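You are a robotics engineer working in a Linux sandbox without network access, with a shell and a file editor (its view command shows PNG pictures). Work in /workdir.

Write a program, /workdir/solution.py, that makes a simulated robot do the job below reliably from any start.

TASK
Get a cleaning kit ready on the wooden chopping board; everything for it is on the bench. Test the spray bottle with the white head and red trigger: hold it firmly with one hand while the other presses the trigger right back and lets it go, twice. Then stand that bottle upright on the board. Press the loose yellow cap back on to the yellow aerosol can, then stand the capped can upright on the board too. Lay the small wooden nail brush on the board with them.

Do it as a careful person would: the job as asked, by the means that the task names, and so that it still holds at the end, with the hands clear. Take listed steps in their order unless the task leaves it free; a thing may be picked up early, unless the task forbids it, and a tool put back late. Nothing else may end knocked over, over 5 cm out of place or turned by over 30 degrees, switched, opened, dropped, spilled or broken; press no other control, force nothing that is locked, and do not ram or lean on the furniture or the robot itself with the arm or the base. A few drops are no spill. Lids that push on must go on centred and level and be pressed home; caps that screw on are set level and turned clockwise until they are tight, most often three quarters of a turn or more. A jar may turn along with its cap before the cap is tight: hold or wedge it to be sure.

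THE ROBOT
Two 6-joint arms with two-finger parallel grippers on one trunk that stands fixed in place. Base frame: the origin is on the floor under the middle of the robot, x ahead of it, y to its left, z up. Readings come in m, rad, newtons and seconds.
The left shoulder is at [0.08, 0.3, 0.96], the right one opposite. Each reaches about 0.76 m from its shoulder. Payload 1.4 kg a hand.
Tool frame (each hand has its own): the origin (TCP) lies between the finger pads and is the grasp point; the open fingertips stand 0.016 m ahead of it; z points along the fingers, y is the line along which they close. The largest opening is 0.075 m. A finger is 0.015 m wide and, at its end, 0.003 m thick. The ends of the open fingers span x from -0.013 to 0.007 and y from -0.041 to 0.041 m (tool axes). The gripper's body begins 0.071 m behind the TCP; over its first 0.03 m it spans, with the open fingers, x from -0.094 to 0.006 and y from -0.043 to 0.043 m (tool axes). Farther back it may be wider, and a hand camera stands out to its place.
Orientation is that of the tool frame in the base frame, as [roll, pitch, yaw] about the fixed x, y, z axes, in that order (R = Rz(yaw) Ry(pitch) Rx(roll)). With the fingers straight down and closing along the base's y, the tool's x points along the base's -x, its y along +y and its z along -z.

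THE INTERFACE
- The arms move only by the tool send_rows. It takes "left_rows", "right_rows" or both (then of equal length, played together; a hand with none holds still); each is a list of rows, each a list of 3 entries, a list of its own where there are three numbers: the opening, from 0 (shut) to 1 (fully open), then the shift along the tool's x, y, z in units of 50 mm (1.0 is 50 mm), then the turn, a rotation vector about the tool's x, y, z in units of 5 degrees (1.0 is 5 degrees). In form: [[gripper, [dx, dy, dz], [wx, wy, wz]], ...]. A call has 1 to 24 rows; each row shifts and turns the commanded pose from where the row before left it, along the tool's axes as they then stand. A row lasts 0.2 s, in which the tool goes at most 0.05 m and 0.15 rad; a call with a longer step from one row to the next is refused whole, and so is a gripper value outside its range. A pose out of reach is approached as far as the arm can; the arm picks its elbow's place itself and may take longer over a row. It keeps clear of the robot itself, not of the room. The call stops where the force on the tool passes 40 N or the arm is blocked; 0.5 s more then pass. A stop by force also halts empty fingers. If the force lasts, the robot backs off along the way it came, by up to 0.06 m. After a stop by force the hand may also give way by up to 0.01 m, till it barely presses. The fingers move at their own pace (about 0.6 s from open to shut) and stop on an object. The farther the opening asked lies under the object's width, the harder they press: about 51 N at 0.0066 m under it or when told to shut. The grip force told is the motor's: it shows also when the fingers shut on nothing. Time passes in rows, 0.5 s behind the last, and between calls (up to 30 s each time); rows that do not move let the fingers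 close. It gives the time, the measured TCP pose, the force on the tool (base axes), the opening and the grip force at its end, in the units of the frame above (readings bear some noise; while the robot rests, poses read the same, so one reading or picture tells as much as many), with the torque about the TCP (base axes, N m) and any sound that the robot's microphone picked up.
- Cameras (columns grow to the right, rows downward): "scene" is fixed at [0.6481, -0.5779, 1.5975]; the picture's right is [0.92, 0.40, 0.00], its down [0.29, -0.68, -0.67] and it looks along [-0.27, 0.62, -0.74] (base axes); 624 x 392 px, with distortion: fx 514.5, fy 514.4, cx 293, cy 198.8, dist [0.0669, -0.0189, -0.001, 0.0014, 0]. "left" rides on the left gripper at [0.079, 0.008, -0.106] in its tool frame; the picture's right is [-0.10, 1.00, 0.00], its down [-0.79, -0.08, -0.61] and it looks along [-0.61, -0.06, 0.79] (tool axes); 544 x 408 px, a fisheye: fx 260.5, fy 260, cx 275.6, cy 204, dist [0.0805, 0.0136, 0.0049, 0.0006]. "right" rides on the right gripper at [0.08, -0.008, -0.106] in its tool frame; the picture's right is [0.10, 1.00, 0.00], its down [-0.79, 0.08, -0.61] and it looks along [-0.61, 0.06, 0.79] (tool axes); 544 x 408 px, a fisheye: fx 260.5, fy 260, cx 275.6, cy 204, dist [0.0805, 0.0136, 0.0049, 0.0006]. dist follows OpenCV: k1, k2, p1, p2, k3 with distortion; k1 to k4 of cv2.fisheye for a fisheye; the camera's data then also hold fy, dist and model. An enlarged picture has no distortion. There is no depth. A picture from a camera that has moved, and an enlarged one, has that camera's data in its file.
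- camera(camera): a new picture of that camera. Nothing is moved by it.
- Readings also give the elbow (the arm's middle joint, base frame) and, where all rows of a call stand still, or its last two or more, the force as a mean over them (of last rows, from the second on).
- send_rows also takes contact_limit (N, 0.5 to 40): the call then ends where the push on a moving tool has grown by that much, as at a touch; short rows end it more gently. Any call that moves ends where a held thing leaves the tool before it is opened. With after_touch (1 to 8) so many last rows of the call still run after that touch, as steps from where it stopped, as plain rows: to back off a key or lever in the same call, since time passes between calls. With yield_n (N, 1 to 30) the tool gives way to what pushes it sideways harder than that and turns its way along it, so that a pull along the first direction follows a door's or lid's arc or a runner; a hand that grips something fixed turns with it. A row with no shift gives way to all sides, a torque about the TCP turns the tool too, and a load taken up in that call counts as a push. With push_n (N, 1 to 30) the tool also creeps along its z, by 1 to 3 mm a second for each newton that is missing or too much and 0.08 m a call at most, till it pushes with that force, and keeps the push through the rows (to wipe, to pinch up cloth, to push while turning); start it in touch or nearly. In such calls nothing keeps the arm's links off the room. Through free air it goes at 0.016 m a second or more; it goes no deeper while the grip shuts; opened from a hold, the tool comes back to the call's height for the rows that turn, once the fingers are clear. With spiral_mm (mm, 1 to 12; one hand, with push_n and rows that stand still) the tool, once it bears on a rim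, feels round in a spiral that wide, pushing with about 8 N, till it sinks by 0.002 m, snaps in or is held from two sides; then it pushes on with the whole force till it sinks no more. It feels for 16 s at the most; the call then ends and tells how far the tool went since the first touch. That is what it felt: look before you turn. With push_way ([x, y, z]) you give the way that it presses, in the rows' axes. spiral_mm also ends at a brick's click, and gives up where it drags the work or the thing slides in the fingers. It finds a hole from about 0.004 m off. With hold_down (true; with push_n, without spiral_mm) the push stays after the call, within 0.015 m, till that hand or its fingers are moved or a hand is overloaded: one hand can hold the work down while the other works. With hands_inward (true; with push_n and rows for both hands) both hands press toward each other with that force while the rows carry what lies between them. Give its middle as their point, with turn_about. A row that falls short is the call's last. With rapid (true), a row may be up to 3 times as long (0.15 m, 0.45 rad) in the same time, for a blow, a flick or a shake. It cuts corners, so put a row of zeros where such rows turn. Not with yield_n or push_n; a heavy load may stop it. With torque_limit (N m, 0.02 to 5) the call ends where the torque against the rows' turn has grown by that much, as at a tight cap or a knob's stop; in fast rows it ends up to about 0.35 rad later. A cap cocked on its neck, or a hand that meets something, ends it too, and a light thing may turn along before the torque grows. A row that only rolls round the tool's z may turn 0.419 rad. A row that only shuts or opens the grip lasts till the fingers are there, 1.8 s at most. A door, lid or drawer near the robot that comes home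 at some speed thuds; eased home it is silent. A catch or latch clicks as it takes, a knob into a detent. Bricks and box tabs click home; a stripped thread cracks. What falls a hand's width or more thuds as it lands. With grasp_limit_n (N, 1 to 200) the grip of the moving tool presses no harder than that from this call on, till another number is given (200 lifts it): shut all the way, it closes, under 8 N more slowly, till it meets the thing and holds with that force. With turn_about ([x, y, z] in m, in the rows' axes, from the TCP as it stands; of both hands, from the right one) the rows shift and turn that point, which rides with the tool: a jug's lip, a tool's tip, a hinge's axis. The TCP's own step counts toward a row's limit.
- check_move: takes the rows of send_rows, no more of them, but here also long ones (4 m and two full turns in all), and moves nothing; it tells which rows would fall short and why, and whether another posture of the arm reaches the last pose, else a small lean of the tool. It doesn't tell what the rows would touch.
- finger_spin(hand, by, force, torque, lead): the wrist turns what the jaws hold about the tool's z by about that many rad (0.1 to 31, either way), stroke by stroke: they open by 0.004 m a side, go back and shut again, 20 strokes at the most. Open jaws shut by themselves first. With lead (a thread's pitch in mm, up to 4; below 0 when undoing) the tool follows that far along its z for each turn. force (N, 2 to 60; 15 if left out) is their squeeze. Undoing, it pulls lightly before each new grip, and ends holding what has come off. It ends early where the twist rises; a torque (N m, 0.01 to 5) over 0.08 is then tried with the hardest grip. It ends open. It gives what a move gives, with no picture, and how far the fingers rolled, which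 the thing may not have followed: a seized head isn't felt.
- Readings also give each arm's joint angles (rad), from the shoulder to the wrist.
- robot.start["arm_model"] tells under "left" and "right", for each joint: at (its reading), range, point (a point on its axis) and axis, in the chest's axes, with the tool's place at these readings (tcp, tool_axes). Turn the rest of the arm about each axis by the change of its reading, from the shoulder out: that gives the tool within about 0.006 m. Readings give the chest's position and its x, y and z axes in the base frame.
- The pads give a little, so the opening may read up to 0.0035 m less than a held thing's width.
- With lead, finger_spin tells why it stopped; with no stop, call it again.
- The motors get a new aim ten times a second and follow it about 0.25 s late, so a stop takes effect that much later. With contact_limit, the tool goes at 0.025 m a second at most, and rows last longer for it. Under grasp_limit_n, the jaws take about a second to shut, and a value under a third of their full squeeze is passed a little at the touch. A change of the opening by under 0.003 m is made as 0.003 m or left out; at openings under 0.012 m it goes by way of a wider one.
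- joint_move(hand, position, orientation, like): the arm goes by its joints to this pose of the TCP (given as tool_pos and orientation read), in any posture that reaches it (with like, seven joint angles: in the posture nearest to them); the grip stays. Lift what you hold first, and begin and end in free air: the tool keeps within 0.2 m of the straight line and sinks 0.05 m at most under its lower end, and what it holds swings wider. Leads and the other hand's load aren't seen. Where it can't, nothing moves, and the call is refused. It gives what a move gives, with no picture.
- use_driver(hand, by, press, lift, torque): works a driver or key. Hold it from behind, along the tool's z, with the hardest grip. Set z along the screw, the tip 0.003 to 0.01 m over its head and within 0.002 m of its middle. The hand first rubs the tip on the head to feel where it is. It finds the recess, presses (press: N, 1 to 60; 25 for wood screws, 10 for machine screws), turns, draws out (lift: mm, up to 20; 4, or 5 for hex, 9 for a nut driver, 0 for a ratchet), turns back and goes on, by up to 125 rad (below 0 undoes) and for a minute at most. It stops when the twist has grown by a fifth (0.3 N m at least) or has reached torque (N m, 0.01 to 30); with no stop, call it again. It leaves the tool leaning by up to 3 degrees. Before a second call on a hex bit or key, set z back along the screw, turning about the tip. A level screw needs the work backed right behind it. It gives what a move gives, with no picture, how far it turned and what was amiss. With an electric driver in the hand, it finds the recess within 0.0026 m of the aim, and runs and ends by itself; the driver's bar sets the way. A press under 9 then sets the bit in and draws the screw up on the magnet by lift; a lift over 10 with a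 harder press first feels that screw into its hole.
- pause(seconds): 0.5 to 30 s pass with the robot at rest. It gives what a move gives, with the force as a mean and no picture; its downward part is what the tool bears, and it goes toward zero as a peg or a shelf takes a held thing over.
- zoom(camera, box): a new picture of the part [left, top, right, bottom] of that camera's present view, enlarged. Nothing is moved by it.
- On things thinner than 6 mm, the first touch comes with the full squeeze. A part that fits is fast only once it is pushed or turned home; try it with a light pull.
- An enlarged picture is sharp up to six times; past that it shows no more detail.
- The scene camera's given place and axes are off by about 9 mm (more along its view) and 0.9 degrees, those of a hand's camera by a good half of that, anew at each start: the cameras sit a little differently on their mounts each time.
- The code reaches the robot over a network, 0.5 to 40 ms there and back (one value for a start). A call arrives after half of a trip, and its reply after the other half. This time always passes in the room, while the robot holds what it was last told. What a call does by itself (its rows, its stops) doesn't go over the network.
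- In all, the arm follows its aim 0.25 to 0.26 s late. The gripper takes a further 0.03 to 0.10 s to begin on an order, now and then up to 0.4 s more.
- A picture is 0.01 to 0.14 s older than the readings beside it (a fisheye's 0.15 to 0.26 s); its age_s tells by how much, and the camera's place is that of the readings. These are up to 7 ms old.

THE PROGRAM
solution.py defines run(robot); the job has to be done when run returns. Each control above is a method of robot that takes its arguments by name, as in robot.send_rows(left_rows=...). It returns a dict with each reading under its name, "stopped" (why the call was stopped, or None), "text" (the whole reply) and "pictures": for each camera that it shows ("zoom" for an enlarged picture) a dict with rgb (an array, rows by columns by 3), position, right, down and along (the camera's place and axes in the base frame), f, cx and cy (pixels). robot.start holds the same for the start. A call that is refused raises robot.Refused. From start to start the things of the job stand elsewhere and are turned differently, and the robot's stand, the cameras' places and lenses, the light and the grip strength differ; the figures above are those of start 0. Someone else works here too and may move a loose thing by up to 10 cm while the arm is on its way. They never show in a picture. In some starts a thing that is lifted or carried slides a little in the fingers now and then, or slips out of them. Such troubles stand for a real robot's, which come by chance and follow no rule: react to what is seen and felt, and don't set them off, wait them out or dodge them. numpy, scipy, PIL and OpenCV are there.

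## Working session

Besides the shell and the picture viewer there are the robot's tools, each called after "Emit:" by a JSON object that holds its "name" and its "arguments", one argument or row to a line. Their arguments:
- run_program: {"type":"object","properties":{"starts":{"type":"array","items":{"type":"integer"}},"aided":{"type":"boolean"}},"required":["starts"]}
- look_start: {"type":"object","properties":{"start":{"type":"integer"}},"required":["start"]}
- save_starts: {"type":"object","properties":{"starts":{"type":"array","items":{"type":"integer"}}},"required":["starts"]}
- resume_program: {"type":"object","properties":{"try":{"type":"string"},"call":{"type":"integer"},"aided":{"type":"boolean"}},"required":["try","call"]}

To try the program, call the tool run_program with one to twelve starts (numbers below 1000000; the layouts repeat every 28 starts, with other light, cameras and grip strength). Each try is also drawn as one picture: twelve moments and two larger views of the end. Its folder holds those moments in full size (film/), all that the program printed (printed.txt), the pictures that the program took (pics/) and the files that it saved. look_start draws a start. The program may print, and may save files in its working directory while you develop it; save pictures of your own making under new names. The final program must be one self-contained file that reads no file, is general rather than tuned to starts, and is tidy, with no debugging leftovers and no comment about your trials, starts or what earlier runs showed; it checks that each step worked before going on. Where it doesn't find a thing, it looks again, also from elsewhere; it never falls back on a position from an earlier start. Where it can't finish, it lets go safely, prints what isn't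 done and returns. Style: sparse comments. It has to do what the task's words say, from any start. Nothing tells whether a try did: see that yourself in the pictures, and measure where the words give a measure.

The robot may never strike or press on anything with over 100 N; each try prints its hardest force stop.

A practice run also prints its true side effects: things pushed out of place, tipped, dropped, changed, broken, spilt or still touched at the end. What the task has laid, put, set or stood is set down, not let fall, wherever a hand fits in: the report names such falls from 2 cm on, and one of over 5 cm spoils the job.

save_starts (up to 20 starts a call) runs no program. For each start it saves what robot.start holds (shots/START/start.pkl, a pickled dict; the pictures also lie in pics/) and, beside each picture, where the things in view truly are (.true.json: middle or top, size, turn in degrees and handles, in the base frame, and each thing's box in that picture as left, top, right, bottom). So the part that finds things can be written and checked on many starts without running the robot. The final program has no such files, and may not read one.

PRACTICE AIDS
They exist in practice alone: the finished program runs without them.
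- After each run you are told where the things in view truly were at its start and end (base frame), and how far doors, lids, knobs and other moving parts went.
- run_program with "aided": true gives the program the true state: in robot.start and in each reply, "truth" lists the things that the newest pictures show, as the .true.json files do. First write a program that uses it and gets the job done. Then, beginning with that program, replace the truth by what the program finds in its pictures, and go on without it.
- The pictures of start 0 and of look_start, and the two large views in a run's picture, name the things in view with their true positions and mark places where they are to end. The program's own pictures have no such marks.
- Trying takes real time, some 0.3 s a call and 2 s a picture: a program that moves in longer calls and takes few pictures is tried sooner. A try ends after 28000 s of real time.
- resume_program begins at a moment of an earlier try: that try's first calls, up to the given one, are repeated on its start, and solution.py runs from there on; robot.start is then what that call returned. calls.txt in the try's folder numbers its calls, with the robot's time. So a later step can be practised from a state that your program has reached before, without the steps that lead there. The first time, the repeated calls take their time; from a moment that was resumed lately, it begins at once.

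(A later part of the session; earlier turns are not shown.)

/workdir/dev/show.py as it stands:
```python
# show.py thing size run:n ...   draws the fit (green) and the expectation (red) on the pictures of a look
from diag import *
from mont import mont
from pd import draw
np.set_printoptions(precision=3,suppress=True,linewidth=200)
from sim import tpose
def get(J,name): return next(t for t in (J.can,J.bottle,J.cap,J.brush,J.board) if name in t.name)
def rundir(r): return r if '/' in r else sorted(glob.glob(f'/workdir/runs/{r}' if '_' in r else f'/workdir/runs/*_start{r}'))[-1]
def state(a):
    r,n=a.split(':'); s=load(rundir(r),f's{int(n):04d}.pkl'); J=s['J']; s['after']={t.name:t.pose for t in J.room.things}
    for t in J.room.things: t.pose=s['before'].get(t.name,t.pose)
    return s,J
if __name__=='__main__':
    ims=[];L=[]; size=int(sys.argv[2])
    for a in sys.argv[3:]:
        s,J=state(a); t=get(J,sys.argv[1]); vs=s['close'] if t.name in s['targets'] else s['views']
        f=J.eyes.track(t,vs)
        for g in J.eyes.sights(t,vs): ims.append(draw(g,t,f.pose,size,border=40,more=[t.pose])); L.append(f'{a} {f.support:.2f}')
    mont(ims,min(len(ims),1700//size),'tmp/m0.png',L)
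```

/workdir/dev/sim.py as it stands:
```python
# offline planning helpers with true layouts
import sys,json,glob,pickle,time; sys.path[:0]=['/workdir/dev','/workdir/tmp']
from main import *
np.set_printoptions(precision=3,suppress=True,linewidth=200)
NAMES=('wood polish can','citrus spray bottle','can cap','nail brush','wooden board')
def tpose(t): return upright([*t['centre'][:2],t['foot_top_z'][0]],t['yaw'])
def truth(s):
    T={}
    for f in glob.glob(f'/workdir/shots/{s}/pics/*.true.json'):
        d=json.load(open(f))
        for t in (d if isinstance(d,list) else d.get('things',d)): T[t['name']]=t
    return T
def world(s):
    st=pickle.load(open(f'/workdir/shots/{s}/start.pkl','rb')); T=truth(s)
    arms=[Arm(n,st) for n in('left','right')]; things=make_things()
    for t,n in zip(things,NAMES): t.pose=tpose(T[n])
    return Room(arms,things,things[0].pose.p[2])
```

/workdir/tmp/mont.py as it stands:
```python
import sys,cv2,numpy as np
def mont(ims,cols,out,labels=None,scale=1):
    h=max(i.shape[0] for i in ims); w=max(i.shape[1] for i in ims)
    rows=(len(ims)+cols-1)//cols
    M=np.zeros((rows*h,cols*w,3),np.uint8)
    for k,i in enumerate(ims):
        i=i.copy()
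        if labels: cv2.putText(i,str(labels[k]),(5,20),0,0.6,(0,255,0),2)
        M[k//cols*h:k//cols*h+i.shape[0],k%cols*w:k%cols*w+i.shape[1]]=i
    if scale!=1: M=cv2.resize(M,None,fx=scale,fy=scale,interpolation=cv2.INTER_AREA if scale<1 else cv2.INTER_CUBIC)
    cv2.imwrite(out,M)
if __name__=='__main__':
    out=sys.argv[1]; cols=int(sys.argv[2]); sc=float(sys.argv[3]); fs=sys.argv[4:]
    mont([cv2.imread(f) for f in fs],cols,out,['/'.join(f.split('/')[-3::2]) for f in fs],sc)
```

Emit:
{"name": "run_program", "arguments": {
  "starts": [70,71,72,73,74,75,76,77,78,79,80,81],
  "aided": true
}}

```text
start 70: the program ran to its end; ended at 257 s after 276 calls; force stops 0; side effects: none; picture: runs/021_start70/film.png
truly, at the start (base frame, m): citrus spray bottle middle [0.641, -0.185, 0.967], turned 1.0 degrees; citrus spray trigger middle [0.624, -0.185, 1.065], turned to -0.0 degrees (shut 0.0, open 19.0); board top [0.59, 0.106, 0.89], turned -64.0 degrees; wood polish can middle [0.534, -0.178, 0.977], turned 163.0 degrees; nail brush middle [0.534, 0.319, 0.885], turned -5.0 degrees; can cap middle [0.556, -0.266, 0.888], turned -89.0 degrees; wooden board middle [0.59, 0.106, 0.879], turned -64.0 degrees; wood polish button middle [0.534, -0.178, 1.096], slid to -0.0 (shut 0.0, open 0.003); bench left drawer middle [0.67, 0.291, 0.743], slid to 0.0 (shut 0.0, open 0.32); bench middle drawer middle [0.677, -0.159, 0.743], slid to 0.0 (shut 0.0, open 0.32); spray head middle [0.652, -0.184, 0.997], turned 1.0 degrees; wooden spoon middle [0.631, -0.585, 0.875], turned -89.0 degrees; lot card middle [0.823, -0.417, 0.868], turned -100.0 degrees; bench right drawer middle [0.684, -0.609, 0.743], slid to 0.0 (shut 0.0, open 0.32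)
truly, at the end (base frame, m): citrus spray bottle middle [0.624, 0.088, 0.989], turned -2.0 degrees; citrus spray trigger middle [0.608, 0.089, 1.087], turned to -0.0 degrees (shut 0.0, open 19.0); board top [0.59, 0.106, 0.89], turned -64.0 degrees; wood polish can middle [0.589, 0.013, 0.999], turned -143.0 degrees; nail brush middle [0.521, 0.141, 0.907], turned -50.0 degrees; can cap middle [0.589, 0.013, 1.113], turned -30.0 degrees; spray head middle [0.636, 0.088, 1.019], turned -2.0 degrees; wooden board middle [0.59, 0.106, 0.879], turned -64.0 degrees
truly, parts that move: citrus spray trigger turns from 0 (shut) to 19 (open) degrees: -0 at the start, -0 to 19 on the way, -0 at the end; wood polish button slides from 0 (shut) to 3 (open) mm: -0 at the start, -0 to -0 on the way, -0 at the end; bench left drawer slides from 0 (shut) to 320 (open) mm: 0 at the start, 0 to 0 on the way, 0 at the end; bench middle drawer slides from 0 (shut) to 320 (open) mm: 0 at the start, 0 to 0 on the way, 0 at the end; bench right drawer slides from 0 (shut) to 320 (open) mm: 0 at the start, 0 to 0 on the way, 0 at the end
e hands clear 270 252.5
  276 check_kit: | BOARD s0.89 n325 d2.0 m1 e[-1 -2 -2] y-0  (can 0.60/558 tle 0.60/381 ush 0.58/130)
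DONE 276 256.6
real 735

start 71: the program ran to its end; ended at 280 s after 306 calls; force stops 0; side effects: none; picture: runs/021_start71/film.png
truly, at the start (base frame, m): citrus spray bottle middle [0.525, -0.16, 0.954], turned -3.0 degrees; citrus spray trigger middle [0.509, -0.159, 1.051], turned to -0.0 degrees (shut 0.0, open 19.0); board top [0.487, 0.191, 0.876], turned -3.0 degrees; wood polish can middle [0.426, -0.136, 0.963], turned 84.0 degrees; nail brush middle [0.497, 0.395, 0.871], turned -143.0 degrees; can cap middle [0.434, -0.234, 0.874], turned -93.0 degrees; wooden board middle [0.487, 0.191, 0.865], turned -3.0 degrees; wood polish button middle [0.426, -0.136, 1.082], slid to -0.0 (shut 0.0, open 0.003); bench left drawer middle [0.59, 0.312, 0.729], slid to 0.0 (shut 0.0, open 0.32); wooden spoon middle [0.485, -0.558, 0.862], turned -93.0 degrees; spray head middle [0.537, -0.16, 0.983], turned -3.0 degrees; bench middle drawer middle [0.564, -0.137, 0.729], slid to 0.0 (shut 0.0, open 0.32); bench right drawer middle [0.537, -0.586, 0.729], slid to 0.0 (shut 0.0, open 0.32)
truly, at the end (base frame, m): citrus spray bottle middle [0.529, 0.223, 0.976], turned 17.0 degrees; citrus spray trigger middle [0.514, 0.218, 1.073], turned to -0.0 degrees (shut 0.0, open 19.0); board top [0.487, 0.191, 0.876], turned -3.0 degrees; wood polish can middle [0.515, 0.142, 0.985], turned 101.0 degrees; nail brush middle [0.42, 0.246, 0.893], turned 179.0 degrees; can cap middle [0.515, 0.142, 1.099], turned -62.0 degrees; spray head middle [0.54, 0.226, 1.005], turned 17.0 degrees; wooden board middle [0.487, 0.191, 0.865], turned -3.0 degrees
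truly, parts that move: citrus spray trigger turns from 0 (shut) to 19 (open) degrees: -0 at the start, -0 to 19 on the way, -0 at the end; wood polish button slides from 0 (shut) to 3 (open) mm: -0 at the start, -0 to -0 on the way, -0 at the end; bench left drawer slides from 0 (shut) to 320 (open) mm: 0 at the start, 0 to 0 on the way, 0 at the end; bench middle drawer slides from 0 (shut) to 320 (open) mm: 0 at the start, 0 to 0 on the way, 0 at the end; bench right drawer slides from 0 (shut) to 320 (open) mm: 0 at the start, 0 to 0 on the way, 0 at the end; hand vacuum power button slides from 0 (shut) to 2 (open) mm: -0 at the start, -0 to -0 on the way, -0 at the end; spray starch button slides from 0 (shut) to 3 (open) mm: -0 at the start, -0 to -0 on the way, -0 at the end
the hands clear 300 275.8
  306 check_kit: | BOARD s0.76 n275 d1.8 m3 e[0 -1 0] y-0  (can 0.56/573 tle 0.68/314 ush 0.76/113)
DONE 306 279.3
real 816

start 72: the program ran to its end; ended at 297 s after 326 calls; force stops 0; side effects: none; picture: runs/021_start72/film.png
truly, at the start (base frame, m): citrus spray bottle middle [0.551, -0.13, 0.957], turned 1.0 degrees; citrus spray trigger middle [0.535, -0.13, 1.055], turned to -0.0 degrees (shut 0.0, open 19.0); board top [0.523, 0.12, 0.88], turned -89.0 degrees; wood polish can middle [0.44, -0.066, 0.967], turned 167.0 degrees; nail brush middle [0.542, 0.295, 0.874], turned -16.0 degrees; can cap middle [0.466, -0.211, 0.877], turned -89.0 degrees; wooden board middle [0.523, 0.12, 0.869], turned -89.0 degrees; bench left drawer middle [0.584, 0.345, 0.733], slid to 0.0 (shut 0.0, open 0.32); wooden spoon middle [0.539, -0.53, 0.865], turned -89.0 degrees; spray head middle [0.563, -0.13, 0.987], turned 1.0 degrees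; wood polish button middle [0.44, -0.066, 1.085], slid to -0.0 (shut 0.0, open 0.003); bench middle drawer middle [0.588, -0.105, 0.733], slid to 0.0 (shut 0.0, open 0.32); lot card middle [0.732, -0.363, 0.858], turned -100.0 degrees; bench right drawer middle [0.592, -0.555, 0.733], slid to 0.0 (shut 0.0, open 0.32); dinner plate middle [0.762, 0.222, 0.87], turned -89.0 degrees
truly, at the end (base frame, m): citrus spray bottle middle [0.561, 0.057, 0.979], turned 77.0 degrees; citrus spray trigger middle [0.557, 0.041, 1.077], turned to -0.0 degrees (shut 0.0, open 19.0); board top [0.523, 0.12, 0.879], turned -89.0 degrees; wood polish can middle [0.481, 0.042, 0.989], turned 163.0 degrees; nail brush middle [0.506, 0.205, 0.896], turned -5.0 degrees; can cap middle [0.481, 0.042, 1.103], turned -75.0 degrees; spray head middle [0.564, 0.068, 1.009], turned 77.0 degrees; wooden board middle [0.523, 0.12, 0.868], turned -89.0 degrees; wooden spoon middle [0.539, -0.53, 0.865], turned -89.0 degrees
truly, parts that move: citrus spray trigger turns from 0 (shut) to 19 (open) degrees: -0 at the start, -0 to 19 on the way, -0 at the end; bench left drawer slides from 0 (shut) to 320 (open) mm: 0 at the start, 0 to 0 on the way, 0 at the end; wood polish button slides from 0 (shut) to 3 (open) mm: -0 at the start, -0 to -0 on the way, -0 at the end; bench middle drawer slides from 0 (shut) to 320 (open) mm: 0 at the start, 0 to 0 on the way, 0 at the end; bench right drawer slides from 0 (shut) to 320 (open) mm: 0 at the start, 0 to 0 on the way, 0 at the end; spray starch button slides from 0 (shut) to 3 (open) mm: -0 at the start, -0 to -0 on the way, -0 at the end
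 the hands clear 320 293.0
  326 check_kit: | BOARD s0.84 n316 d1.8 m1 e[0 0 1] y-1  (can 0.60/424 tle 0.63/501 ush 0.44/114)
DONE 326 297.0
real 894

start 73: the program ran to its end; ended at 104 s after 99 calls; force stops 0; side effects: none; picture: runs/021_start73/film.png
truly, at the start (base frame, m): citrus spray bottle middle [0.62, -0.085, 0.96], turned 3.0 degrees; citrus spray trigger middle [0.604, -0.086, 1.058], turned to -0.0 degrees (shut 0.0, open 19.0); board top [0.559, 0.177, 0.883], turned 7.0 degrees; wood polish can middle [0.518, -0.023, 0.97], turned -36.0 degrees; nail brush middle [0.56, 0.382, 0.878], turned -47.0 degrees; can cap middle [0.538, -0.169, 0.881], turned -87.0 degrees; wooden board middle [0.559, 0.177, 0.872], turned 7.0 degrees; bench left drawer middle [0.634, 0.391, 0.736], slid to 0.0 (shut 0.0, open 0.32); wooden spoon middle [0.623, -0.485, 0.868], turned -87.0 degrees; wood polish button middle [0.518, -0.023, 1.089], slid to -0.0 (shut 0.0, open 0.003); bench right drawer middle [0.678, -0.508, 0.736], slid to 0.0 (shut 0.0, open 0.32); spray head middle [0.632, -0.085, 0.99], turned 3.0 degrees; bench middle drawer middle [0.656, -0.058, 0.736], slid to 0.0 (shut 0.0, open 0.32); lot card middle [0.81, -0.311, 0.861], turned -98.0 degrees; dinner plate middle [0.817, 0.275, 0.873], turned -87.0 degrees
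truly, at the end (base frame, m): citrus spray bottle middle [0.464, 0.137, 0.982], turned 79.0 degrees; citrus spray trigger middle [0.461, 0.121, 1.08], turned to -0.0 degrees (shut 0.0, open 19.0); board top [0.559, 0.177, 0.883], turned 7.0 degrees; wood polish can middle [0.527, -0.332, 0.97], turned -71.0 degrees; nail brush middle [0.56, 0.382, 0.878], turned -47.0 degrees; spray head middle [0.467, 0.149, 1.012], turned 79.0 degrees; wooden board middle [0.559, 0.177, 0.872], turned 7.0 degrees; can cap middle [0.538, -0.169, 0.881], turned -87.0 degrees; bench middle drawer middle [0.656, -0.058, 0.736], slid to 0.0 (shut 0.0, open 0.32); wood polish button middle [0.527, -0.332, 1.089], slid to -0.0 (shut 0.0, open 0.003); slate middle [0.829, 0.025, 0.865], turned -87.0 degrees; dinner plate middle [0.817, 0.275, 0.873], turned -87.0 degrees
truly, parts that move: citrus spray trigger turns from 0 (shut) to 19 (open) degrees: -0 at the start, -0 to -0 on the way, -0 at the end; bench left drawer slides from 0 (shut) to 320 (open) mm: 0 at the start, 0 to 0 on the way, 0 at the end; wood polish button slides from 0 (shut) to 3 (open) mm: -0 at the start, -0 to -0 on the way, -0 at the end; bench right drawer slides from 0 (shut) to 320 (open) mm: 0 at the start, 0 to 0 on the way, 0 at the end; bench middle drawer slides from 0 (shut) to 320 (open) mm: 0 at the start, 0 to 0 on the way, 0 at the end
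free way.
Trying again: the left arm finds no free way.
Trying again: the left arm finds no free way.
GAVE UP the left arm finds no free way
real 293

start 74: the program ran to its end; ended at 281 s after 299 calls; force stops 0; side effects: none; picture: runs/021_start74/film.png
truly, at the start (base frame, m): citrus spray bottle middle [0.635, -0.195, 0.959], turned -1.0 degrees; citrus spray trigger middle [0.618, -0.195, 1.057], turned to -0.0 degrees (shut 0.0, open 19.0); board top [0.628, 0.027, 0.882], turned 87.0 degrees; wood polish can middle [0.521, -0.188, 0.969], turned 29.0 degrees; nail brush middle [0.607, 0.317, 0.877], turned -28.0 degrees; can cap middle [0.548, -0.274, 0.88], turned -91.0 degrees; wood polish button middle [0.521, -0.188, 1.088], slid to -0.0 (shut 0.0, open 0.003); bench left drawer middle [0.676, 0.28, 0.735], slid to 0.0 (shut 0.0, open 0.32); spray head middle [0.646, -0.195, 0.989], turned -1.0 degrees; bench middle drawer middle [0.672, -0.17, 0.735], slid to 0.0 (shut 0.0, open 0.32); wooden board middle [0.628, 0.027, 0.871], turned 87.0 degrees; wooden spoon middle [0.614, -0.595, 0.867], turned -91.0 degrees; lot card middle [0.811, -0.432, 0.86], turned -102.0 degrees; bench right drawer middle [0.667, -0.62, 0.735], slid to 0.0 (shut 0.0, open 0.32)
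truly, at the end (base frame, m): citrus spray bottle middle [0.661, 0.017, 0.981], turned 57.0 degrees; citrus spray trigger middle [0.652, 0.004, 1.079], turned to -0.0 degrees (shut 0.0, open 19.0); board top [0.628, 0.027, 0.882], turned 87.0 degrees; wood polish can middle [0.578, -0.05, 0.991], turned 51.0 degrees; nail brush middle [0.61, 0.113, 0.899], turned -12.0 degrees; can cap middle [0.578, -0.052, 1.105], turned -58.0 degrees; spray head middle [0.667, 0.027, 1.011], turned 57.0 degrees; wooden board middle [0.628, 0.027, 0.871], turned 87.0 degrees
truly, parts that move: citrus spray trigger turns from 0 (shut) to 19 (open) degrees: -0 at the start, -0 to 19 on the way, -0 at the end; wood polish button slides from 0 (shut) to 3 (open) mm: -0 at the start, -0 to -0 on the way, -0 at the end; bench left drawer slides from 0 (shut) to 320 (open) mm: 0 at the start, 0 to 0 on the way, 0 at the end; bench middle drawer slides from 0 (shut) to 320 (open) mm: 0 at the start, 0 to 0 on the way, 0 at the end; bench right drawer slides from 0 (shut) to 320 (open) mm: 0 at the start, 0 to 0 on the way, 0 at the end
 295 ['stops so far: 1']
  299 check_kit: | BOARD s0.93 n313 d2.1 m1 e[-1 0 -3] y-0  (can 0.61/581 tle 0.60/304 ush 0.49/148)
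DONE 299 280.4
real 818

start 75: the program ran to its end; ended at 254 s after 281 calls; force stops 0; side effects: none; picture: runs/021_start75/film.png
truly, at the start (base frame, m): citrus spray bottle middle [0.604, -0.098, 0.968], turned 2.0 degrees; citrus spray trigger middle [0.587, -0.098, 1.066], turned to -0.0 degrees (shut 0.0, open 19.0); board top [0.544, 0.17, 0.891], turned 88.0 degrees; wood polish can middle [0.49, -0.082, 0.978], turned -69.0 degrees; nail brush middle [0.533, 0.413, 0.886], turned -41.0 degrees; can cap middle [0.52, -0.181, 0.889], turned -88.0 degrees; wooden board middle [0.544, 0.17, 0.88], turned 88.0 degrees; bench left drawer middle [0.625, 0.378, 0.744], slid to 0.0 (shut 0.0, open 0.32); wooden spoon middle [0.6, -0.498, 0.876], turned -88.0 degrees; wood polish button middle [0.49, -0.082, 1.097], slid to -0.0 (shut 0.0, open 0.003); bench middle drawer middle [0.64, -0.072, 0.744], slid to 0.0 (shut 0.0, open 0.32); spray head middle [0.615, -0.097, 0.998], turned 2.0 degrees; bench right drawer middle [0.654, -0.521, 0.744], slid to 0.0 (shut 0.0, open 0.32); lot card middle [0.79, -0.327, 0.869], turned -99.0 degrees; dinner plate middle [0.806, 0.259, 0.881], turned -88.0 degrees
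truly, at the end (base frame, m): citrus spray bottle middle [0.567, 0.144, 0.99], turned 22.0 degrees; citrus spray trigger middle [0.552, 0.138, 1.088], turned to -0.0 degrees (shut 0.0, open 19.0); board top [0.544, 0.17, 0.891], turned 88.0 degrees; wood polish can middle [0.492, 0.088, 1.0], turned -8.0 degrees; nail brush middle [0.527, 0.258, 0.908], turned 4.0 degrees; can cap middle [0.492, 0.088, 1.114], turned -13.0 degrees; spray head middle [0.578, 0.148, 1.02], turned 22.0 degrees; wooden board middle [0.544, 0.17, 0.88], turned 88.0 degrees
truly, parts that move: citrus spray trigger turns from 0 (shut) to 19 (open) degrees: -0 at the start, -0 to 19 on the way, -0 at the end; bench left drawer slides from 0 (shut) to 320 (open) mm: 0 at the start, 0 to 0 on the way, 0 at the end; wood polish button slides from 0 (shut) to 3 (open) mm: -0 at the start, -0 to -0 on the way, -0 at the end; bench middle drawer slides from 0 (shut) to 320 (open) mm: 0 at the start, 0 to 0 on the way, 0 at the end; bench right drawer slides from 0 (shut) to 320 (open) mm: 0 at the start, 0 to 0 on the way, 0 at the end
e hands clear 275 250.0
  281 check_kit: | BOARD s0.80 n299 d1.9 m0 e[-0 -1 -1] y-1  (can 0.70/503 tle 0.55/466 ush 0.58/107)
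DONE 281 253.9
real 779

start 76: the program ran to its end; ended at 238 s after 316 calls; force stops 0; side effects: none; picture: runs/021_start76/film.png
truly, at the start (base frame, m): citrus spray bottle middle [0.569, -0.176, 0.969], turned -4.0 degrees; citrus spray trigger middle [0.553, -0.175, 1.067], turned to -0.0 degrees (shut 0.0, open 19.0); board top [0.525, 0.042, 0.891], turned 80.0 degrees; wood polish can middle [0.474, -0.157, 0.979], turned -110.0 degrees; nail brush middle [0.508, 0.321, 0.886], turned 56.0 degrees; can cap middle [0.478, -0.251, 0.889], turned -94.0 degrees; bench left drawer middle [0.638, 0.295, 0.745], slid to 0.0 (shut 0.0, open 0.32); wooden board middle [0.525, 0.042, 0.88], turned 80.0 degrees; wood polish button middle [0.474, -0.157, 1.097], slid to -0.0 (shut 0.0, open 0.003); bench middle drawer middle [0.608, -0.154, 0.745], slid to 0.0 (shut 0.0, open 0.32); wooden spoon middle [0.526, -0.574, 0.877], turned -94.0 degrees; spray head middle [0.581, -0.177, 0.999], turned -4.0 degrees; bench right drawer middle [0.578, -0.603, 0.745], slid to 0.0 (shut 0.0, open 0.32); dinner plate middle [0.806, 0.158, 0.882], turned -94.0 degrees; lot card middle [0.732, -0.423, 0.87], turned -105.0 degrees
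truly, at the end (base frame, m): citrus spray bottle middle [0.553, 0.025, 0.991], turned 51.0 degrees; citrus spray trigger middle [0.543, 0.012, 1.089], turned to -0.0 degrees (shut 0.0, open 19.0); board top [0.525, 0.042, 0.891], turned 80.0 degrees; wood polish can middle [0.46, -0.451, 0.979], turned -151.0 degrees; nail brush middle [0.508, 0.321, 0.886], turned 56.0 degrees; can cap middle [0.475, -0.455, 1.09], turned -103.0 degrees; spray head middle [0.561, 0.033, 1.021], turned 51.0 degrees; wooden board middle [0.525, 0.042, 0.88], turned 80.0 degrees; wooden spoon middle [0.526, -0.574, 0.877], turned -94.0 degrees
truly, parts that move: citrus spray trigger turns from 0 (shut) to 19 (open) degrees: -0 at the start, -0 to 19 on the way, -0 at the end; bench left drawer slides from 0 (shut) to 320 (open) mm: 0 at the start, 0 to 0 on the way, 0 at the end; wood polish button slides from 0 (shut) to 3 (open) mm: -0 at the start, -0 to -0 on the way, -0 at the end; bench middle drawer slides from 0 (shut) to 320 (open) mm: 0 at the start, 0 to 0 on the way, 0 at the end; bench right drawer slides from 0 (shut) to 320 (open) mm: 0 at the start, 0 to 0 on the way, 0 at the end
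t 0/30  (can 0.68/270 tle 0.72/228 ush 0.00/0 ard 0.00/0)
      search cap (inf,) False  e[-14 6 4] tilt 0/30
GAVE UP the cap can't be found
real 757

start 77: the program ran to its end; ended at 303 s after 332 calls; force stops 0; side effects: none; picture: runs/021_start77/film.png
truly, at the start (base frame, m): citrus spray bottle middle [0.608, -0.131, 0.967], turned 5.0 degrees; citrus spray trigger middle [0.592, -0.132, 1.065], turned to -0.0 degrees (shut 0.0, open 19.0); board top [0.524, 0.135, 0.89], turned -177.0 degrees; wood polish can middle [0.475, -0.055, 0.977], turned 19.0 degrees; nail brush middle [0.521, 0.334, 0.885], turned -47.0 degrees; can cap middle [0.529, -0.218, 0.888], turned -85.0 degrees; wooden board middle [0.524, 0.135, 0.879], turned -177.0 degrees; bench left drawer middle [0.605, 0.345, 0.743], slid to 0.0 (shut 0.0, open 0.32); wood polish button middle [0.475, -0.055, 1.096], slid to -0.0 (shut 0.0, open 0.003); wooden spoon middle [0.625, -0.531, 0.875], turned -85.0 degrees; bench middle drawer middle [0.643, -0.103, 0.743], slid to 0.0 (shut 0.0, open 0.32); spray head middle [0.619, -0.13, 0.997], turned 5.0 degrees; dinner plate middle [0.792, 0.236, 0.88], turned -85.0 degrees; bench right drawer middle [0.68, -0.551, 0.743], slid to 0.0 (shut 0.0, open 0.32); lot card middle [0.806, -0.35, 0.868], turned -96.0 degrees
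truly, at the end (base frame, m): citrus spray bottle middle [0.586, 0.12, 0.989], turned 65.0 degrees; citrus spray trigger middle [0.579, 0.105, 1.087], turned to -0.0 degrees (shut 0.0, open 19.0); board top [0.524, 0.135, 0.89], turned -177.0 degrees; wood polish can middle [0.444, 0.087, 0.999], turned 36.0 degrees; nail brush middle [0.478, 0.187, 0.907], turned -6.0 degrees; can cap middle [0.444, 0.087, 1.113], turned -48.0 degrees; spray head middle [0.591, 0.131, 1.019], turned 65.0 degrees; wooden board middle [0.524, 0.135, 0.879], turned -177.0 degrees
truly, parts that move: citrus spray trigger turns from 0 (shut) to 19 (open) degrees: -0 at the start, -0 to 19 on the way, -0 at the end; bench left drawer slides from 0 (shut) to 320 (open) mm: 0 at the start, 0 to 0 on the way, 0 at the end; wood polish button slides from 0 (shut) to 3 (open) mm: -0 at the start, -0 to -0 on the way, -0 at the end; bench middle drawer slides from 0 (shut) to 320 (open) mm: 0 at the start, 0 to 0 on the way, 0 at the end; bench right drawer slides from 0 (shut) to 320 (open) mm: 0 at the start, 0 to 0 on the way, 0 at the end
the hands clear 326 298.7
  332 check_kit: | BOARD s0.87 n317 d1.8 m0 e[-0 1 -0] y-0  (can 0.61/488 tle 0.56/598 ush 0.37/94)
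DONE 332 302.4
real 831

start 78: the program ran to its end; ended at 260 s after 282 calls; force stops 0; side effects: none; picture: runs/021_start78/film.png
truly, at the start (base frame, m): citrus spray bottle middle [0.565, -0.19, 0.966], turned -3.0 degrees; citrus spray trigger middle [0.549, -0.189, 1.064], turned to -0.0 degrees (shut 0.0, open 19.0); board top [0.553, 0.061, 0.889], turned -93.0 degrees; wood polish can middle [0.478, -0.113, 0.976], turned -99.0 degrees; nail brush middle [0.539, 0.378, 0.884], turned -4.0 degrees; can cap middle [0.474, -0.265, 0.887], turned -93.0 degrees; bench left drawer middle [0.629, 0.282, 0.742], slid to 0.0 (shut 0.0, open 0.32); wooden board middle [0.553, 0.061, 0.878], turned -93.0 degrees; wood polish button middle [0.478, -0.113, 1.095], slid to -0.0 (shut 0.0, open 0.003); bench middle drawer middle [0.603, -0.167, 0.742], slid to 0.0 (shut 0.0, open 0.32); spray head middle [0.576, -0.19, 0.996], turned -3.0 degrees; wooden spoon middle [0.526, -0.588, 0.874], turned -93.0 degrees; dinner plate middle [0.798, 0.147, 0.879], turned -93.0 degrees; bench right drawer middle [0.577, -0.616, 0.742], slid to 0.0 (shut 0.0, open 0.32); lot card middle [0.73, -0.435, 0.867], turned -104.0 degrees
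truly, at the end (base frame, m): citrus spray bottle middle [0.589, 0.024, 0.988], turned 74.0 degrees; citrus spray trigger middle [0.584, 0.009, 1.086], turned to -0.0 degrees (shut 0.0, open 19.0); board top [0.553, 0.061, 0.889], turned -93.0 degrees; wood polish can middle [0.508, -0.013, 0.998], turned -114.0 degrees; nail brush middle [0.54, 0.152, 0.906], turned -4.0 degrees; can cap middle [0.508, -0.013, 1.112], turned -86.0 degrees; spray head middle [0.592, 0.035, 1.018], turned 74.0 degrees; wooden board middle [0.553, 0.061, 0.878], turned -93.0 degrees
truly, parts that move: citrus spray trigger turns from 0 (shut) to 19 (open) degrees: -0 at the start, -0 to 19 on the way, -0 at the end; bench left drawer slides from 0 (shut) to 320 (open) mm: 0 at the start, 0 to 0 on the way, 0 at the end; wood polish button slides from 0 (shut) to 3 (open) mm: -0 at the start, -0 to -0 on the way, -0 at the end; bench middle drawer slides from 0 (shut) to 320 (open) mm: 0 at the start, 0 to 0 on the way, 0 at the end; bench right drawer slides from 0 (shut) to 320 (open) mm: 0 at the start, 0 to 0 on the way, 0 at the end; spray starch button slides from 0 (shut) to 3 (open) mm: -0 at the start, -0 to -0 on the way, -0 at the end
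the hands clear 276 255.4
  282 check_kit: | BOARD s0.62 n322 d1.9 m0 e[0 1 -1] y-0  (can 0.61/544 tle 0.65/462 ush 0.49/125)
DONE 282 259.6
real 739

start 79: the program ran to its end; ended at 293 s after 318 calls; force stops 0; side effects: none; picture: runs/021_start79/film.png
truly, at the start (base frame, m): citrus spray bottle middle [0.611, -0.121, 0.968], turned 1.0 degrees; citrus spray trigger middle [0.595, -0.122, 1.066], turned to -0.0 degrees (shut 0.0, open 19.0); board top [0.573, 0.094, 0.89], turned -78.0 degrees; wood polish can middle [0.498, -0.112, 0.978], turned -96.0 degrees; nail brush middle [0.492, 0.303, 0.885], turned 19.0 degrees; can cap middle [0.526, -0.203, 0.888], turned -89.0 degrees; wooden board middle [0.573, 0.094, 0.879], turned -78.0 degrees; bench left drawer middle [0.64, 0.354, 0.744], slid to 0.0 (shut 0.0, open 0.32); wood polish button middle [0.498, -0.112, 1.096], slid to -0.0 (shut 0.0, open 0.003); wooden spoon middle [0.601, -0.522, 0.876], turned -89.0 degrees; bench middle drawer middle [0.648, -0.096, 0.744], slid to 0.0 (shut 0.0, open 0.32); spray head middle [0.622, -0.121, 0.998], turned 1.0 degrees; bench right drawer middle [0.655, -0.546, 0.744], slid to 0.0 (shut 0.0, open 0.32); lot card middle [0.794, -0.354, 0.869], turned -100.0 degrees; dinner plate middle [0.819, 0.232, 0.881], turned -89.0 degrees
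truly, at the end (base frame, m): citrus spray bottle middle [0.595, 0.079, 0.99], turned -12.0 degrees; citrus spray trigger middle [0.579, 0.083, 1.088], turned to -0.0 degrees (shut 0.0, open 19.0); board top [0.573, 0.094, 0.89], turned -78.0 degrees; wood polish can middle [0.549, 0.008, 1.0], turned -59.0 degrees; nail brush middle [0.556, 0.183, 0.907], turned 0.0 degrees; can cap middle [0.549, 0.008, 1.114], turned -43.0 degrees; spray head middle [0.606, 0.077, 1.02], turned -12.0 degrees; wooden board middle [0.573, 0.094, 0.879], turned -78.0 degrees
truly, parts that move: citrus spray trigger turns from 0 (shut) to 19 (open) degrees: -0 at the start, -0 to 19 on the way, -0 at the end; bench left drawer slides from 0 (shut) to 320 (open) mm: 0 at the start, 0 to 0 on the way, 0 at the end; wood polish button slides from 0 (shut) to 3 (open) mm: -0 at the start, -0 to -0 on the way, -0 at the end; bench middle drawer slides from 0 (shut) to 320 (open) mm: 0 at the start, 0 to 0 on the way, 0 at the end; bench right drawer slides from 0 (shut) to 320 (open) mm: 0 at the start, 0 to 0 on the way, 0 at the end
314 ['stops so far: 1']
  318 check_kit: | BOARD s0.69 n328 d1.9 m1 e[-1 -1 -1] y-0  (can 0.64/579 tle 0.54/352 ush 0.82/132)
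DONE 318 293.2
real 844

start 80: the program ran to its end; ended at 278 s after 287 calls; force stops 0; side effects: none; picture: runs/021_start80/film.png
truly, at the start (base frame, m): citrus spray bottle middle [0.619, -0.109, 0.955], turned 3.0 degrees; citrus spray trigger middle [0.603, -0.11, 1.053], turned to -0.0 degrees (shut 0.0, open 19.0); board top [0.552, 0.107, 0.877], turned -172.0 degrees; wood polish can middle [0.486, -0.117, 0.965], turned -174.0 degrees; nail brush middle [0.525, 0.419, 0.872], turned -88.0 degrees; can cap middle [0.537, -0.193, 0.875], turned -87.0 degrees; wooden board middle [0.552, 0.107, 0.866], turned -172.0 degrees; wood polish button middle [0.486, -0.117, 1.083], slid to -0.0 (shut 0.0, open 0.003); bench left drawer middle [0.634, 0.367, 0.73], slid to 0.0 (shut 0.0, open 0.32); wooden spoon middle [0.622, -0.51, 0.863], turned -87.0 degrees; spray head middle [0.631, -0.109, 0.985], turned 3.0 degrees; bench middle drawer middle [0.655, -0.083, 0.73], slid to 0.0 (shut 0.0, open 0.32); bench right drawer middle [0.676, -0.532, 0.73], slid to 0.0 (shut 0.0, open 0.32); lot card middle [0.809, -0.336, 0.855], turned -98.0 degrees; dinner plate middle [0.816, 0.25, 0.868], turned -87.0 degrees
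truly, at the end (base frame, m): citrus spray bottle middle [0.606, 0.151, 0.977], turned 9.0 degrees; citrus spray trigger middle [0.59, 0.149, 1.075], turned to -0.0 degrees (shut 0.0, open 19.0); board top [0.552, 0.107, 0.877], turned -172.0 degrees; wood polish can middle [0.597, 0.071, 0.987], turned -148.0 degrees; nail brush middle [0.472, 0.119, 0.894], turned 122.0 degrees; spray head middle [0.617, 0.153, 1.007], turned 9.0 degrees; can cap middle [0.597, 0.071, 1.101], turned -52.0 degrees; wooden board middle [0.552, 0.107, 0.866], turned -172.0 degrees
truly, parts that move: citrus spray trigger turns from 0 (shut) to 19 (open) degrees: -0 at the start, -0 to 19 on the way, -0 at the end; wood polish button slides from 0 (shut) to 3 (open) mm: -0 at the start, -0 to -0 on the way, -0 at the end; bench left drawer slides from 0 (shut) to 320 (open) mm: 0 at the start, 0 to 0 on the way, 0 at the end; bench middle drawer slides from 0 (shut) to 320 (open) mm: 0 at the start, 0 to 0 on the way, 0 at the end; bench right drawer slides from 0 (shut) to 320 (open) mm: 0 at the start, 0 to 0 on the way, 0 at the end; spray starch button slides from 0 (shut) to 3 (open) mm: -0 at the start, -0 to -0 on the way, -0 at the end
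he hands clear 281 274.2
  287 check_kit: | BOARD s0.80 n315 d1.9 m1 e[-0 1 -1] y-0  (can 0.58/577 tle 0.63/393 ush 0.53/148)
DONE 287 278.2
real 817

start 81: the program ran to its end; ended at 80 s after 58 calls; force stops 0; side effects: none; picture: runs/021_start81/film.png
truly, at the start (base frame, m): citrus spray bottle middle [0.637, -0.083, 0.968], turned -6.0 degrees; citrus spray trigger middle [0.621, -0.081, 1.066], turned to -0.0 degrees (shut 0.0, open 19.0); board top [0.616, 0.155, 0.89], turned -93.0 degrees; wood polish can middle [0.527, -0.052, 0.978], turned -67.0 degrees; nail brush middle [0.572, 0.388, 0.885], turned -132.0 degrees; can cap middle [0.543, -0.153, 0.888], turned -96.0 degrees; wooden board middle [0.616, 0.155, 0.879], turned -93.0 degrees; wooden spoon middle [0.578, -0.479, 0.876], turned -96.0 degrees; bench right drawer middle [0.628, -0.51, 0.743], slid to 0.0 (shut 0.0, open 0.32); wood polish button middle [0.527, -0.052, 1.096], slid to -0.0 (shut 0.0, open 0.003); bench left drawer middle [0.725, 0.385, 0.743], slid to 0.0 (shut 0.0, open 0.32); spray head middle [0.648, -0.084, 0.998], turned -6.0 degrees; bench middle drawer middle [0.676, -0.062, 0.743], slid to 0.0 (shut 0.0, open 0.32); lot card middle [0.789, -0.336, 0.868], turned -107.0 degrees
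truly, at the end (base frame, m): citrus spray bottle middle [0.637, -0.083, 0.968], turned -6.0 degrees; citrus spray trigger middle [0.621, -0.081, 1.066], turned to -0.0 degrees (shut 0.0, open 19.0); board top [0.616, 0.155, 0.89], turned -93.0 degrees; wood polish can middle [0.528, -0.048, 0.978], turned -67.0 degrees; nail brush middle [0.572, 0.388, 0.885], turned -132.0 degrees; wood polish button middle [0.528, -0.048, 1.096], slid to -0.0 (shut 0.0, open 0.003); spray head middle [0.648, -0.084, 0.998], turned -6.0 degrees; can cap middle [0.543, -0.153, 0.888], turned -96.0 degrees; wooden board middle [0.616, 0.155, 0.879], turned -93.0 degrees; bench middle drawer middle [0.676, -0.062, 0.743], slid to 0.0 (shut 0.0, open 0.32); slate middle [0.86, -0.007, 0.872], turned -96.0 degrees; wooden spoon middle [0.578, -0.479, 0.876], turned -96.0 degrees
truly, parts that move: citrus spray trigger turns from 0 (shut) to 19 (open) degrees: -0 at the start, -0 to -0 on the way, -0 at the end; bench right drawer slides from 0 (shut) to 320 (open) mm: 0 at the start, 0 to 0 on the way, 0 at the end; wood polish button slides from 0 (shut) to 3 (open) mm: -0 at the start, -0 to -0 on the way, -0 at the end; bench left drawer slides from 0 (shut) to 320 (open) mm: 0 at the start, 0 to 0 on the way, 0 at the end; bench middle drawer slides from 0 (shut) to 320 (open) mm: 0 at the start, 0 to 0 on the way, 0 at the end
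free way.
Trying again: the left arm finds no free way.
Trying again: the left arm finds no free way.
GAVE UP the left arm finds no free way
real 211
```

```bash
cd /workdir; for s in 70 71 72 74 75 77 78 79 80; do echo "== $s"; grep -B1 "Trying" runs/021_start$s/out.txt | grep -v '^--' | cut -c1-220; done; for s in 73 81; do echo == $s; tail -n +7 runs/021_start$s/out.txt | cut -c1-220 | uniq; done; echo; grep -n "seat_cap" runs/021_start76/out.txt | cut -c1-200
```

```text
== 70
== 71
  270 put_on_board: | BOARD s0.67 n233 d2.3 m3 e[-2 1 1] y-0  (can 0.38/295 tle 0.58/97)
Trying again: the left arm finds no free way.
  275 put_on_board: | BOARD s0.61 n231 d2.3 m1 e[-2 1 0] y-1  (can 0.40/295 tle 0.57/95)
Trying again: the left arm finds no free way.
== 72
  201 take<put_on_board: | CAN* s0.16 n179 dinf m0 e[17 -3 53] tilt 5/1  (tle 0.68/270 ush 0.00/0 ard 0.64/32)
Trying again: the can isn't seen well.
  220 go<set_down<put_on_board: | CAN* s0.82 n217 d1.9 m32 e[2 3 1]  (tle 0.62/558 ush 0.82/74 ard 0.85/208)
Trying again: the can has moved.
  270 take<put_on_board: | NAIL BRUSH s0.12 n112 dinf m0 e[26 -79 1] y5  (can 0.63/386 tle 0.66/472 ard 0.86/281)
Trying again: the nail brush isn't seen well.
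== 74
  247 take<put_on_board: | NAIL BRUSH s0.04 n147 d6.2 m56 e[13 20 -2] y1  (can 0.74/531 tle 0.72/71 ard 0.81/298)
Trying again: the nail brush has moved.
== 75
== 77
   !! 256 ['stopped in row 6 (left hand): the held thing left the tool; the commanded pose is now the measured one']
Trying again: the nail brush slipped out of the fingers.
  278 take<put_on_board: | NAIL BRUSH s0.40 n69 dinf m0 e[-0 -0 -0] y1  (can 0.75/143 tle 0.52/27 ard 0.60/76)
Trying again: the nail brush isn't seen well.
== 78
== 79
   !! 206 ['stops so far: 1']
Trying again: the cap didn't snap on.
  267 take<put_on_board: | NAIL BRUSH s0.04 n130 d6.6 m60 e[-23 -6 -1] y1  (can 0.57/265 tle 0.57/277 ard 0.76/262)
Trying again: the nail brush has moved.
== 80
== 73
  bench 0.8596 cloud 556 edge 0.157
== test the spray bottle 33 29.6
  37 go<take<make_way<test_bottle:  (can 0.62/469 tle 0.56/531 cap 0.82/128 ush 0.50/74 ard 0.85/210)
  41 take<make_way<test_bottle: | CAN s0.68 n458 d1.5 m1 e[1 1 -1]  (tle 0.53/428 cap 0.71/69 ush 0.67/65 ard 0.89/215)
  44 take<make_way<test_bottle: | CAN s0.57 n97 d2.0 m2 e[3 2 -1]  (tle 0.72/148 cap 0.00/0 ush 0.55/50 ard 0.79/71)
  50 take<make_way<test_bottle: | CAN* s0.68 n268 d1.8 m3 e[2 0 -1] tilt 1/1  (tle 0.53/425 cap 0.67/57 ush 0.62/62 ard 0.76/128)
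  54 go<set_down<make_way<test_bottle: | CAN* s0.73 n280 d2.1 m2 e[3 1 -1] tilt 1/1  (tle 0.56/372 cap 0.59/55 ush 0.71/60 ard 0.84/232)
  58 go<set_down<make_way<test_bottle: | CAN* s0.80 n257 d2.3 m1 e[3 2 -1] tilt 0/1  (tle 0.55/485 cap 0.74/99 ush 0.28/9 ard 0.81/182)
  62 set_down<make_way<test_bottle: | CAN* s0.71 n253 d2.3 m0 e[4 3 -2]  (tle 0.56/558 cap 0.78/106 ush 0.00/0 ard 0.69/82)
  70 set_down<make_way<test_bottle: | CAN s0.73 n451 d2.0 m3 e[5 2 -2]  (tle 0.55/590 cap 0.79/148 ush 0.00/0 ard 0.74/81)
  74 go<take<test_bottle:  (can 0.76/229 tle 0.58/485 cap 0.78/133 ush 0.00/0 ard 0.79/119)
  78 take<test_bottle: | SPRAY BOTTLE s0.71 n585 d1.5 m3 e[2 3 -2] y0  (can 0.63/67 cap 0.60/137 ush 0.00/0 ard 0.79/141)
  80 take<test_bottle: | SPRAY BOTTLE s0.50 n203 d1.8 m2 e[4 3 -2] y0  (can 0.00/0 cap 0.59/22 ush 0.00/0 ard 0.67/42)
  86 take<test_bottle: | SPRAY BOTTLE* s0.61 n437 d1.9 m3 e[2 2 -3] y1 tilt 2/1  (can 0.64/130 cap 0.62/53 ush 0.00/0 ard 0.75/120)
  90 go<test_bottle: | SPRAY BOTTLE* s0.63 n461 d1.7 m6 e[2 0 -1] y-0 tilt 5/5  (can 0.58/71 cap 0.63/55 ush 0.37/42 ard 0.73/101)
  94 test_bottle: | SPRAY BOTTLE* s0.63 n420 d1.4 m1 e[3 -2 -0] y-0 tilt 3/4  (can 0.60/145 cap 0.00/0 ush 0.39/20 ard 0.70/77)
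Trying again: the left arm finds no free way.
GAVE UP the left arm finds no free way
real 293
== 81
  bench 0.8657 cloud 483 edge 0.161
== test the spray bottle 33 29.5
  37 go<take<make_way<test_bottle:  (can 0.59/475 tle 0.64/275 cap 0.83/133 ush 0.75/140 ard 0.84/305)
  40 go<take<make_way<test_bottle:  (can 0.61/440 tle 0.70/492 cap 0.87/132 ush 0.64/74 ard 0.84/213)
  44 take<make_way<test_bottle: | CAN s0.69 n460 d1.5 m0 e[1 0 -3]  (tle 0.65/378 cap 0.89/152 ush 0.59/62 ard 0.84/153)
  47 take<make_way<test_bottle: | CAN s0.75 n89 d2.2 m1 e[1 -1 -3]  (tle 0.59/59 cap 0.74/51 ush 0.00/0 ard 0.60/29)
  53 take<make_way<test_bottle: | CAN* s0.71 n237 d1.9 m2 e[1 -0 -1] tilt 2/1  (tle 0.67/277 cap 0.88/131 ush 0.59/28 ard 0.79/110)
Trying again: the left arm finds no free way.
GAVE UP the left arm finds no free way
real 211

32:  127 go<take<seat_cap<cap_can:  (can 0.38/64 tle 0.49/311 cap 0.69/109 ush 0.20/12 ard 0.82/260)
33:  132 take<seat_cap<cap_can: | CAP s0.90 n167 d1.9 m1 e[-0 1 0]  (can 0.71/146 tle 0.60/540 ush 0.00/0 ard 0.84/221)
34:  135 take<seat_cap<cap_can: | CAP s0.77 n81 d1.9 m1 e[-0 1 1]  (can 0.00/0 tle 0.63/216 ush 0.00/0 ard 0.74/72)
35:  142 take<seat_cap<cap_can: | CAP* s0.83 n83 d1.7 m2 e[-1 0 0] tilt 1/1  (can 0.47/57 tle 0.61/490 ush 0.00/0 ard 0.80/187)
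36:  148 go<seat_cap<cap_can: | CAP* s0.81 n99 d1.8 m3 e[2 1 -3] tilt 4/1  (can 0.55/212 tle 0.55/320 ush 0.00/0 ard 0.81/106)
37:  153 go<seat_cap<cap_can: | CAP* s0.83 n96 d1.8 m1 e[4 2 -3] tilt 3/1  (can 0.55/378 tle 0.73/277 ush 0.00/0 ard 0.87/88)
38:  158 seat_cap<cap_can: | CAN s0.75 n417 d1.8 m1 e[2 1 -1] | CAP* s0.86 n116 d1.9 m0 e[4 2 -2] tilt 3/0  (tle 0.73/277 ush 0.00/0 ard 0.72/48)
39:  164 seat_cap<cap_can: | CAN s0.70 n356 d2.0 m0 e[2 2 -0] | CAP* s0.85 n74 d2.1 m2 e[4 2 -3] tilt 2/3  (tle 0.73/276 ush 0.00/0 ard 0.73/48)
40:  169 seat_cap<cap_can: | CAN s0.78 n299 d2.1 m1 e[1 2 0] | CAP* s0.85 n68 d2.6 m1 e[4 3 -3] tilt 1/4  (tle 0.73/277 ush 0.00/0 ard 0.72/48)
42:  176 seat_cap<cap_can: | CAN s0.79 n286 d2.3 m1 e[0 2 -0] | CAP s0.18 n123 dinf m0 e[-14 6 4] tilt 0/30  (tle 0.73/277 ush 0.00/0 ard 0.72/48)
```

```bash
cd /workdir && dev/py dev/show.py cap 420 76:142 76:148 76:158 76:169
```

```text
(no output)
```

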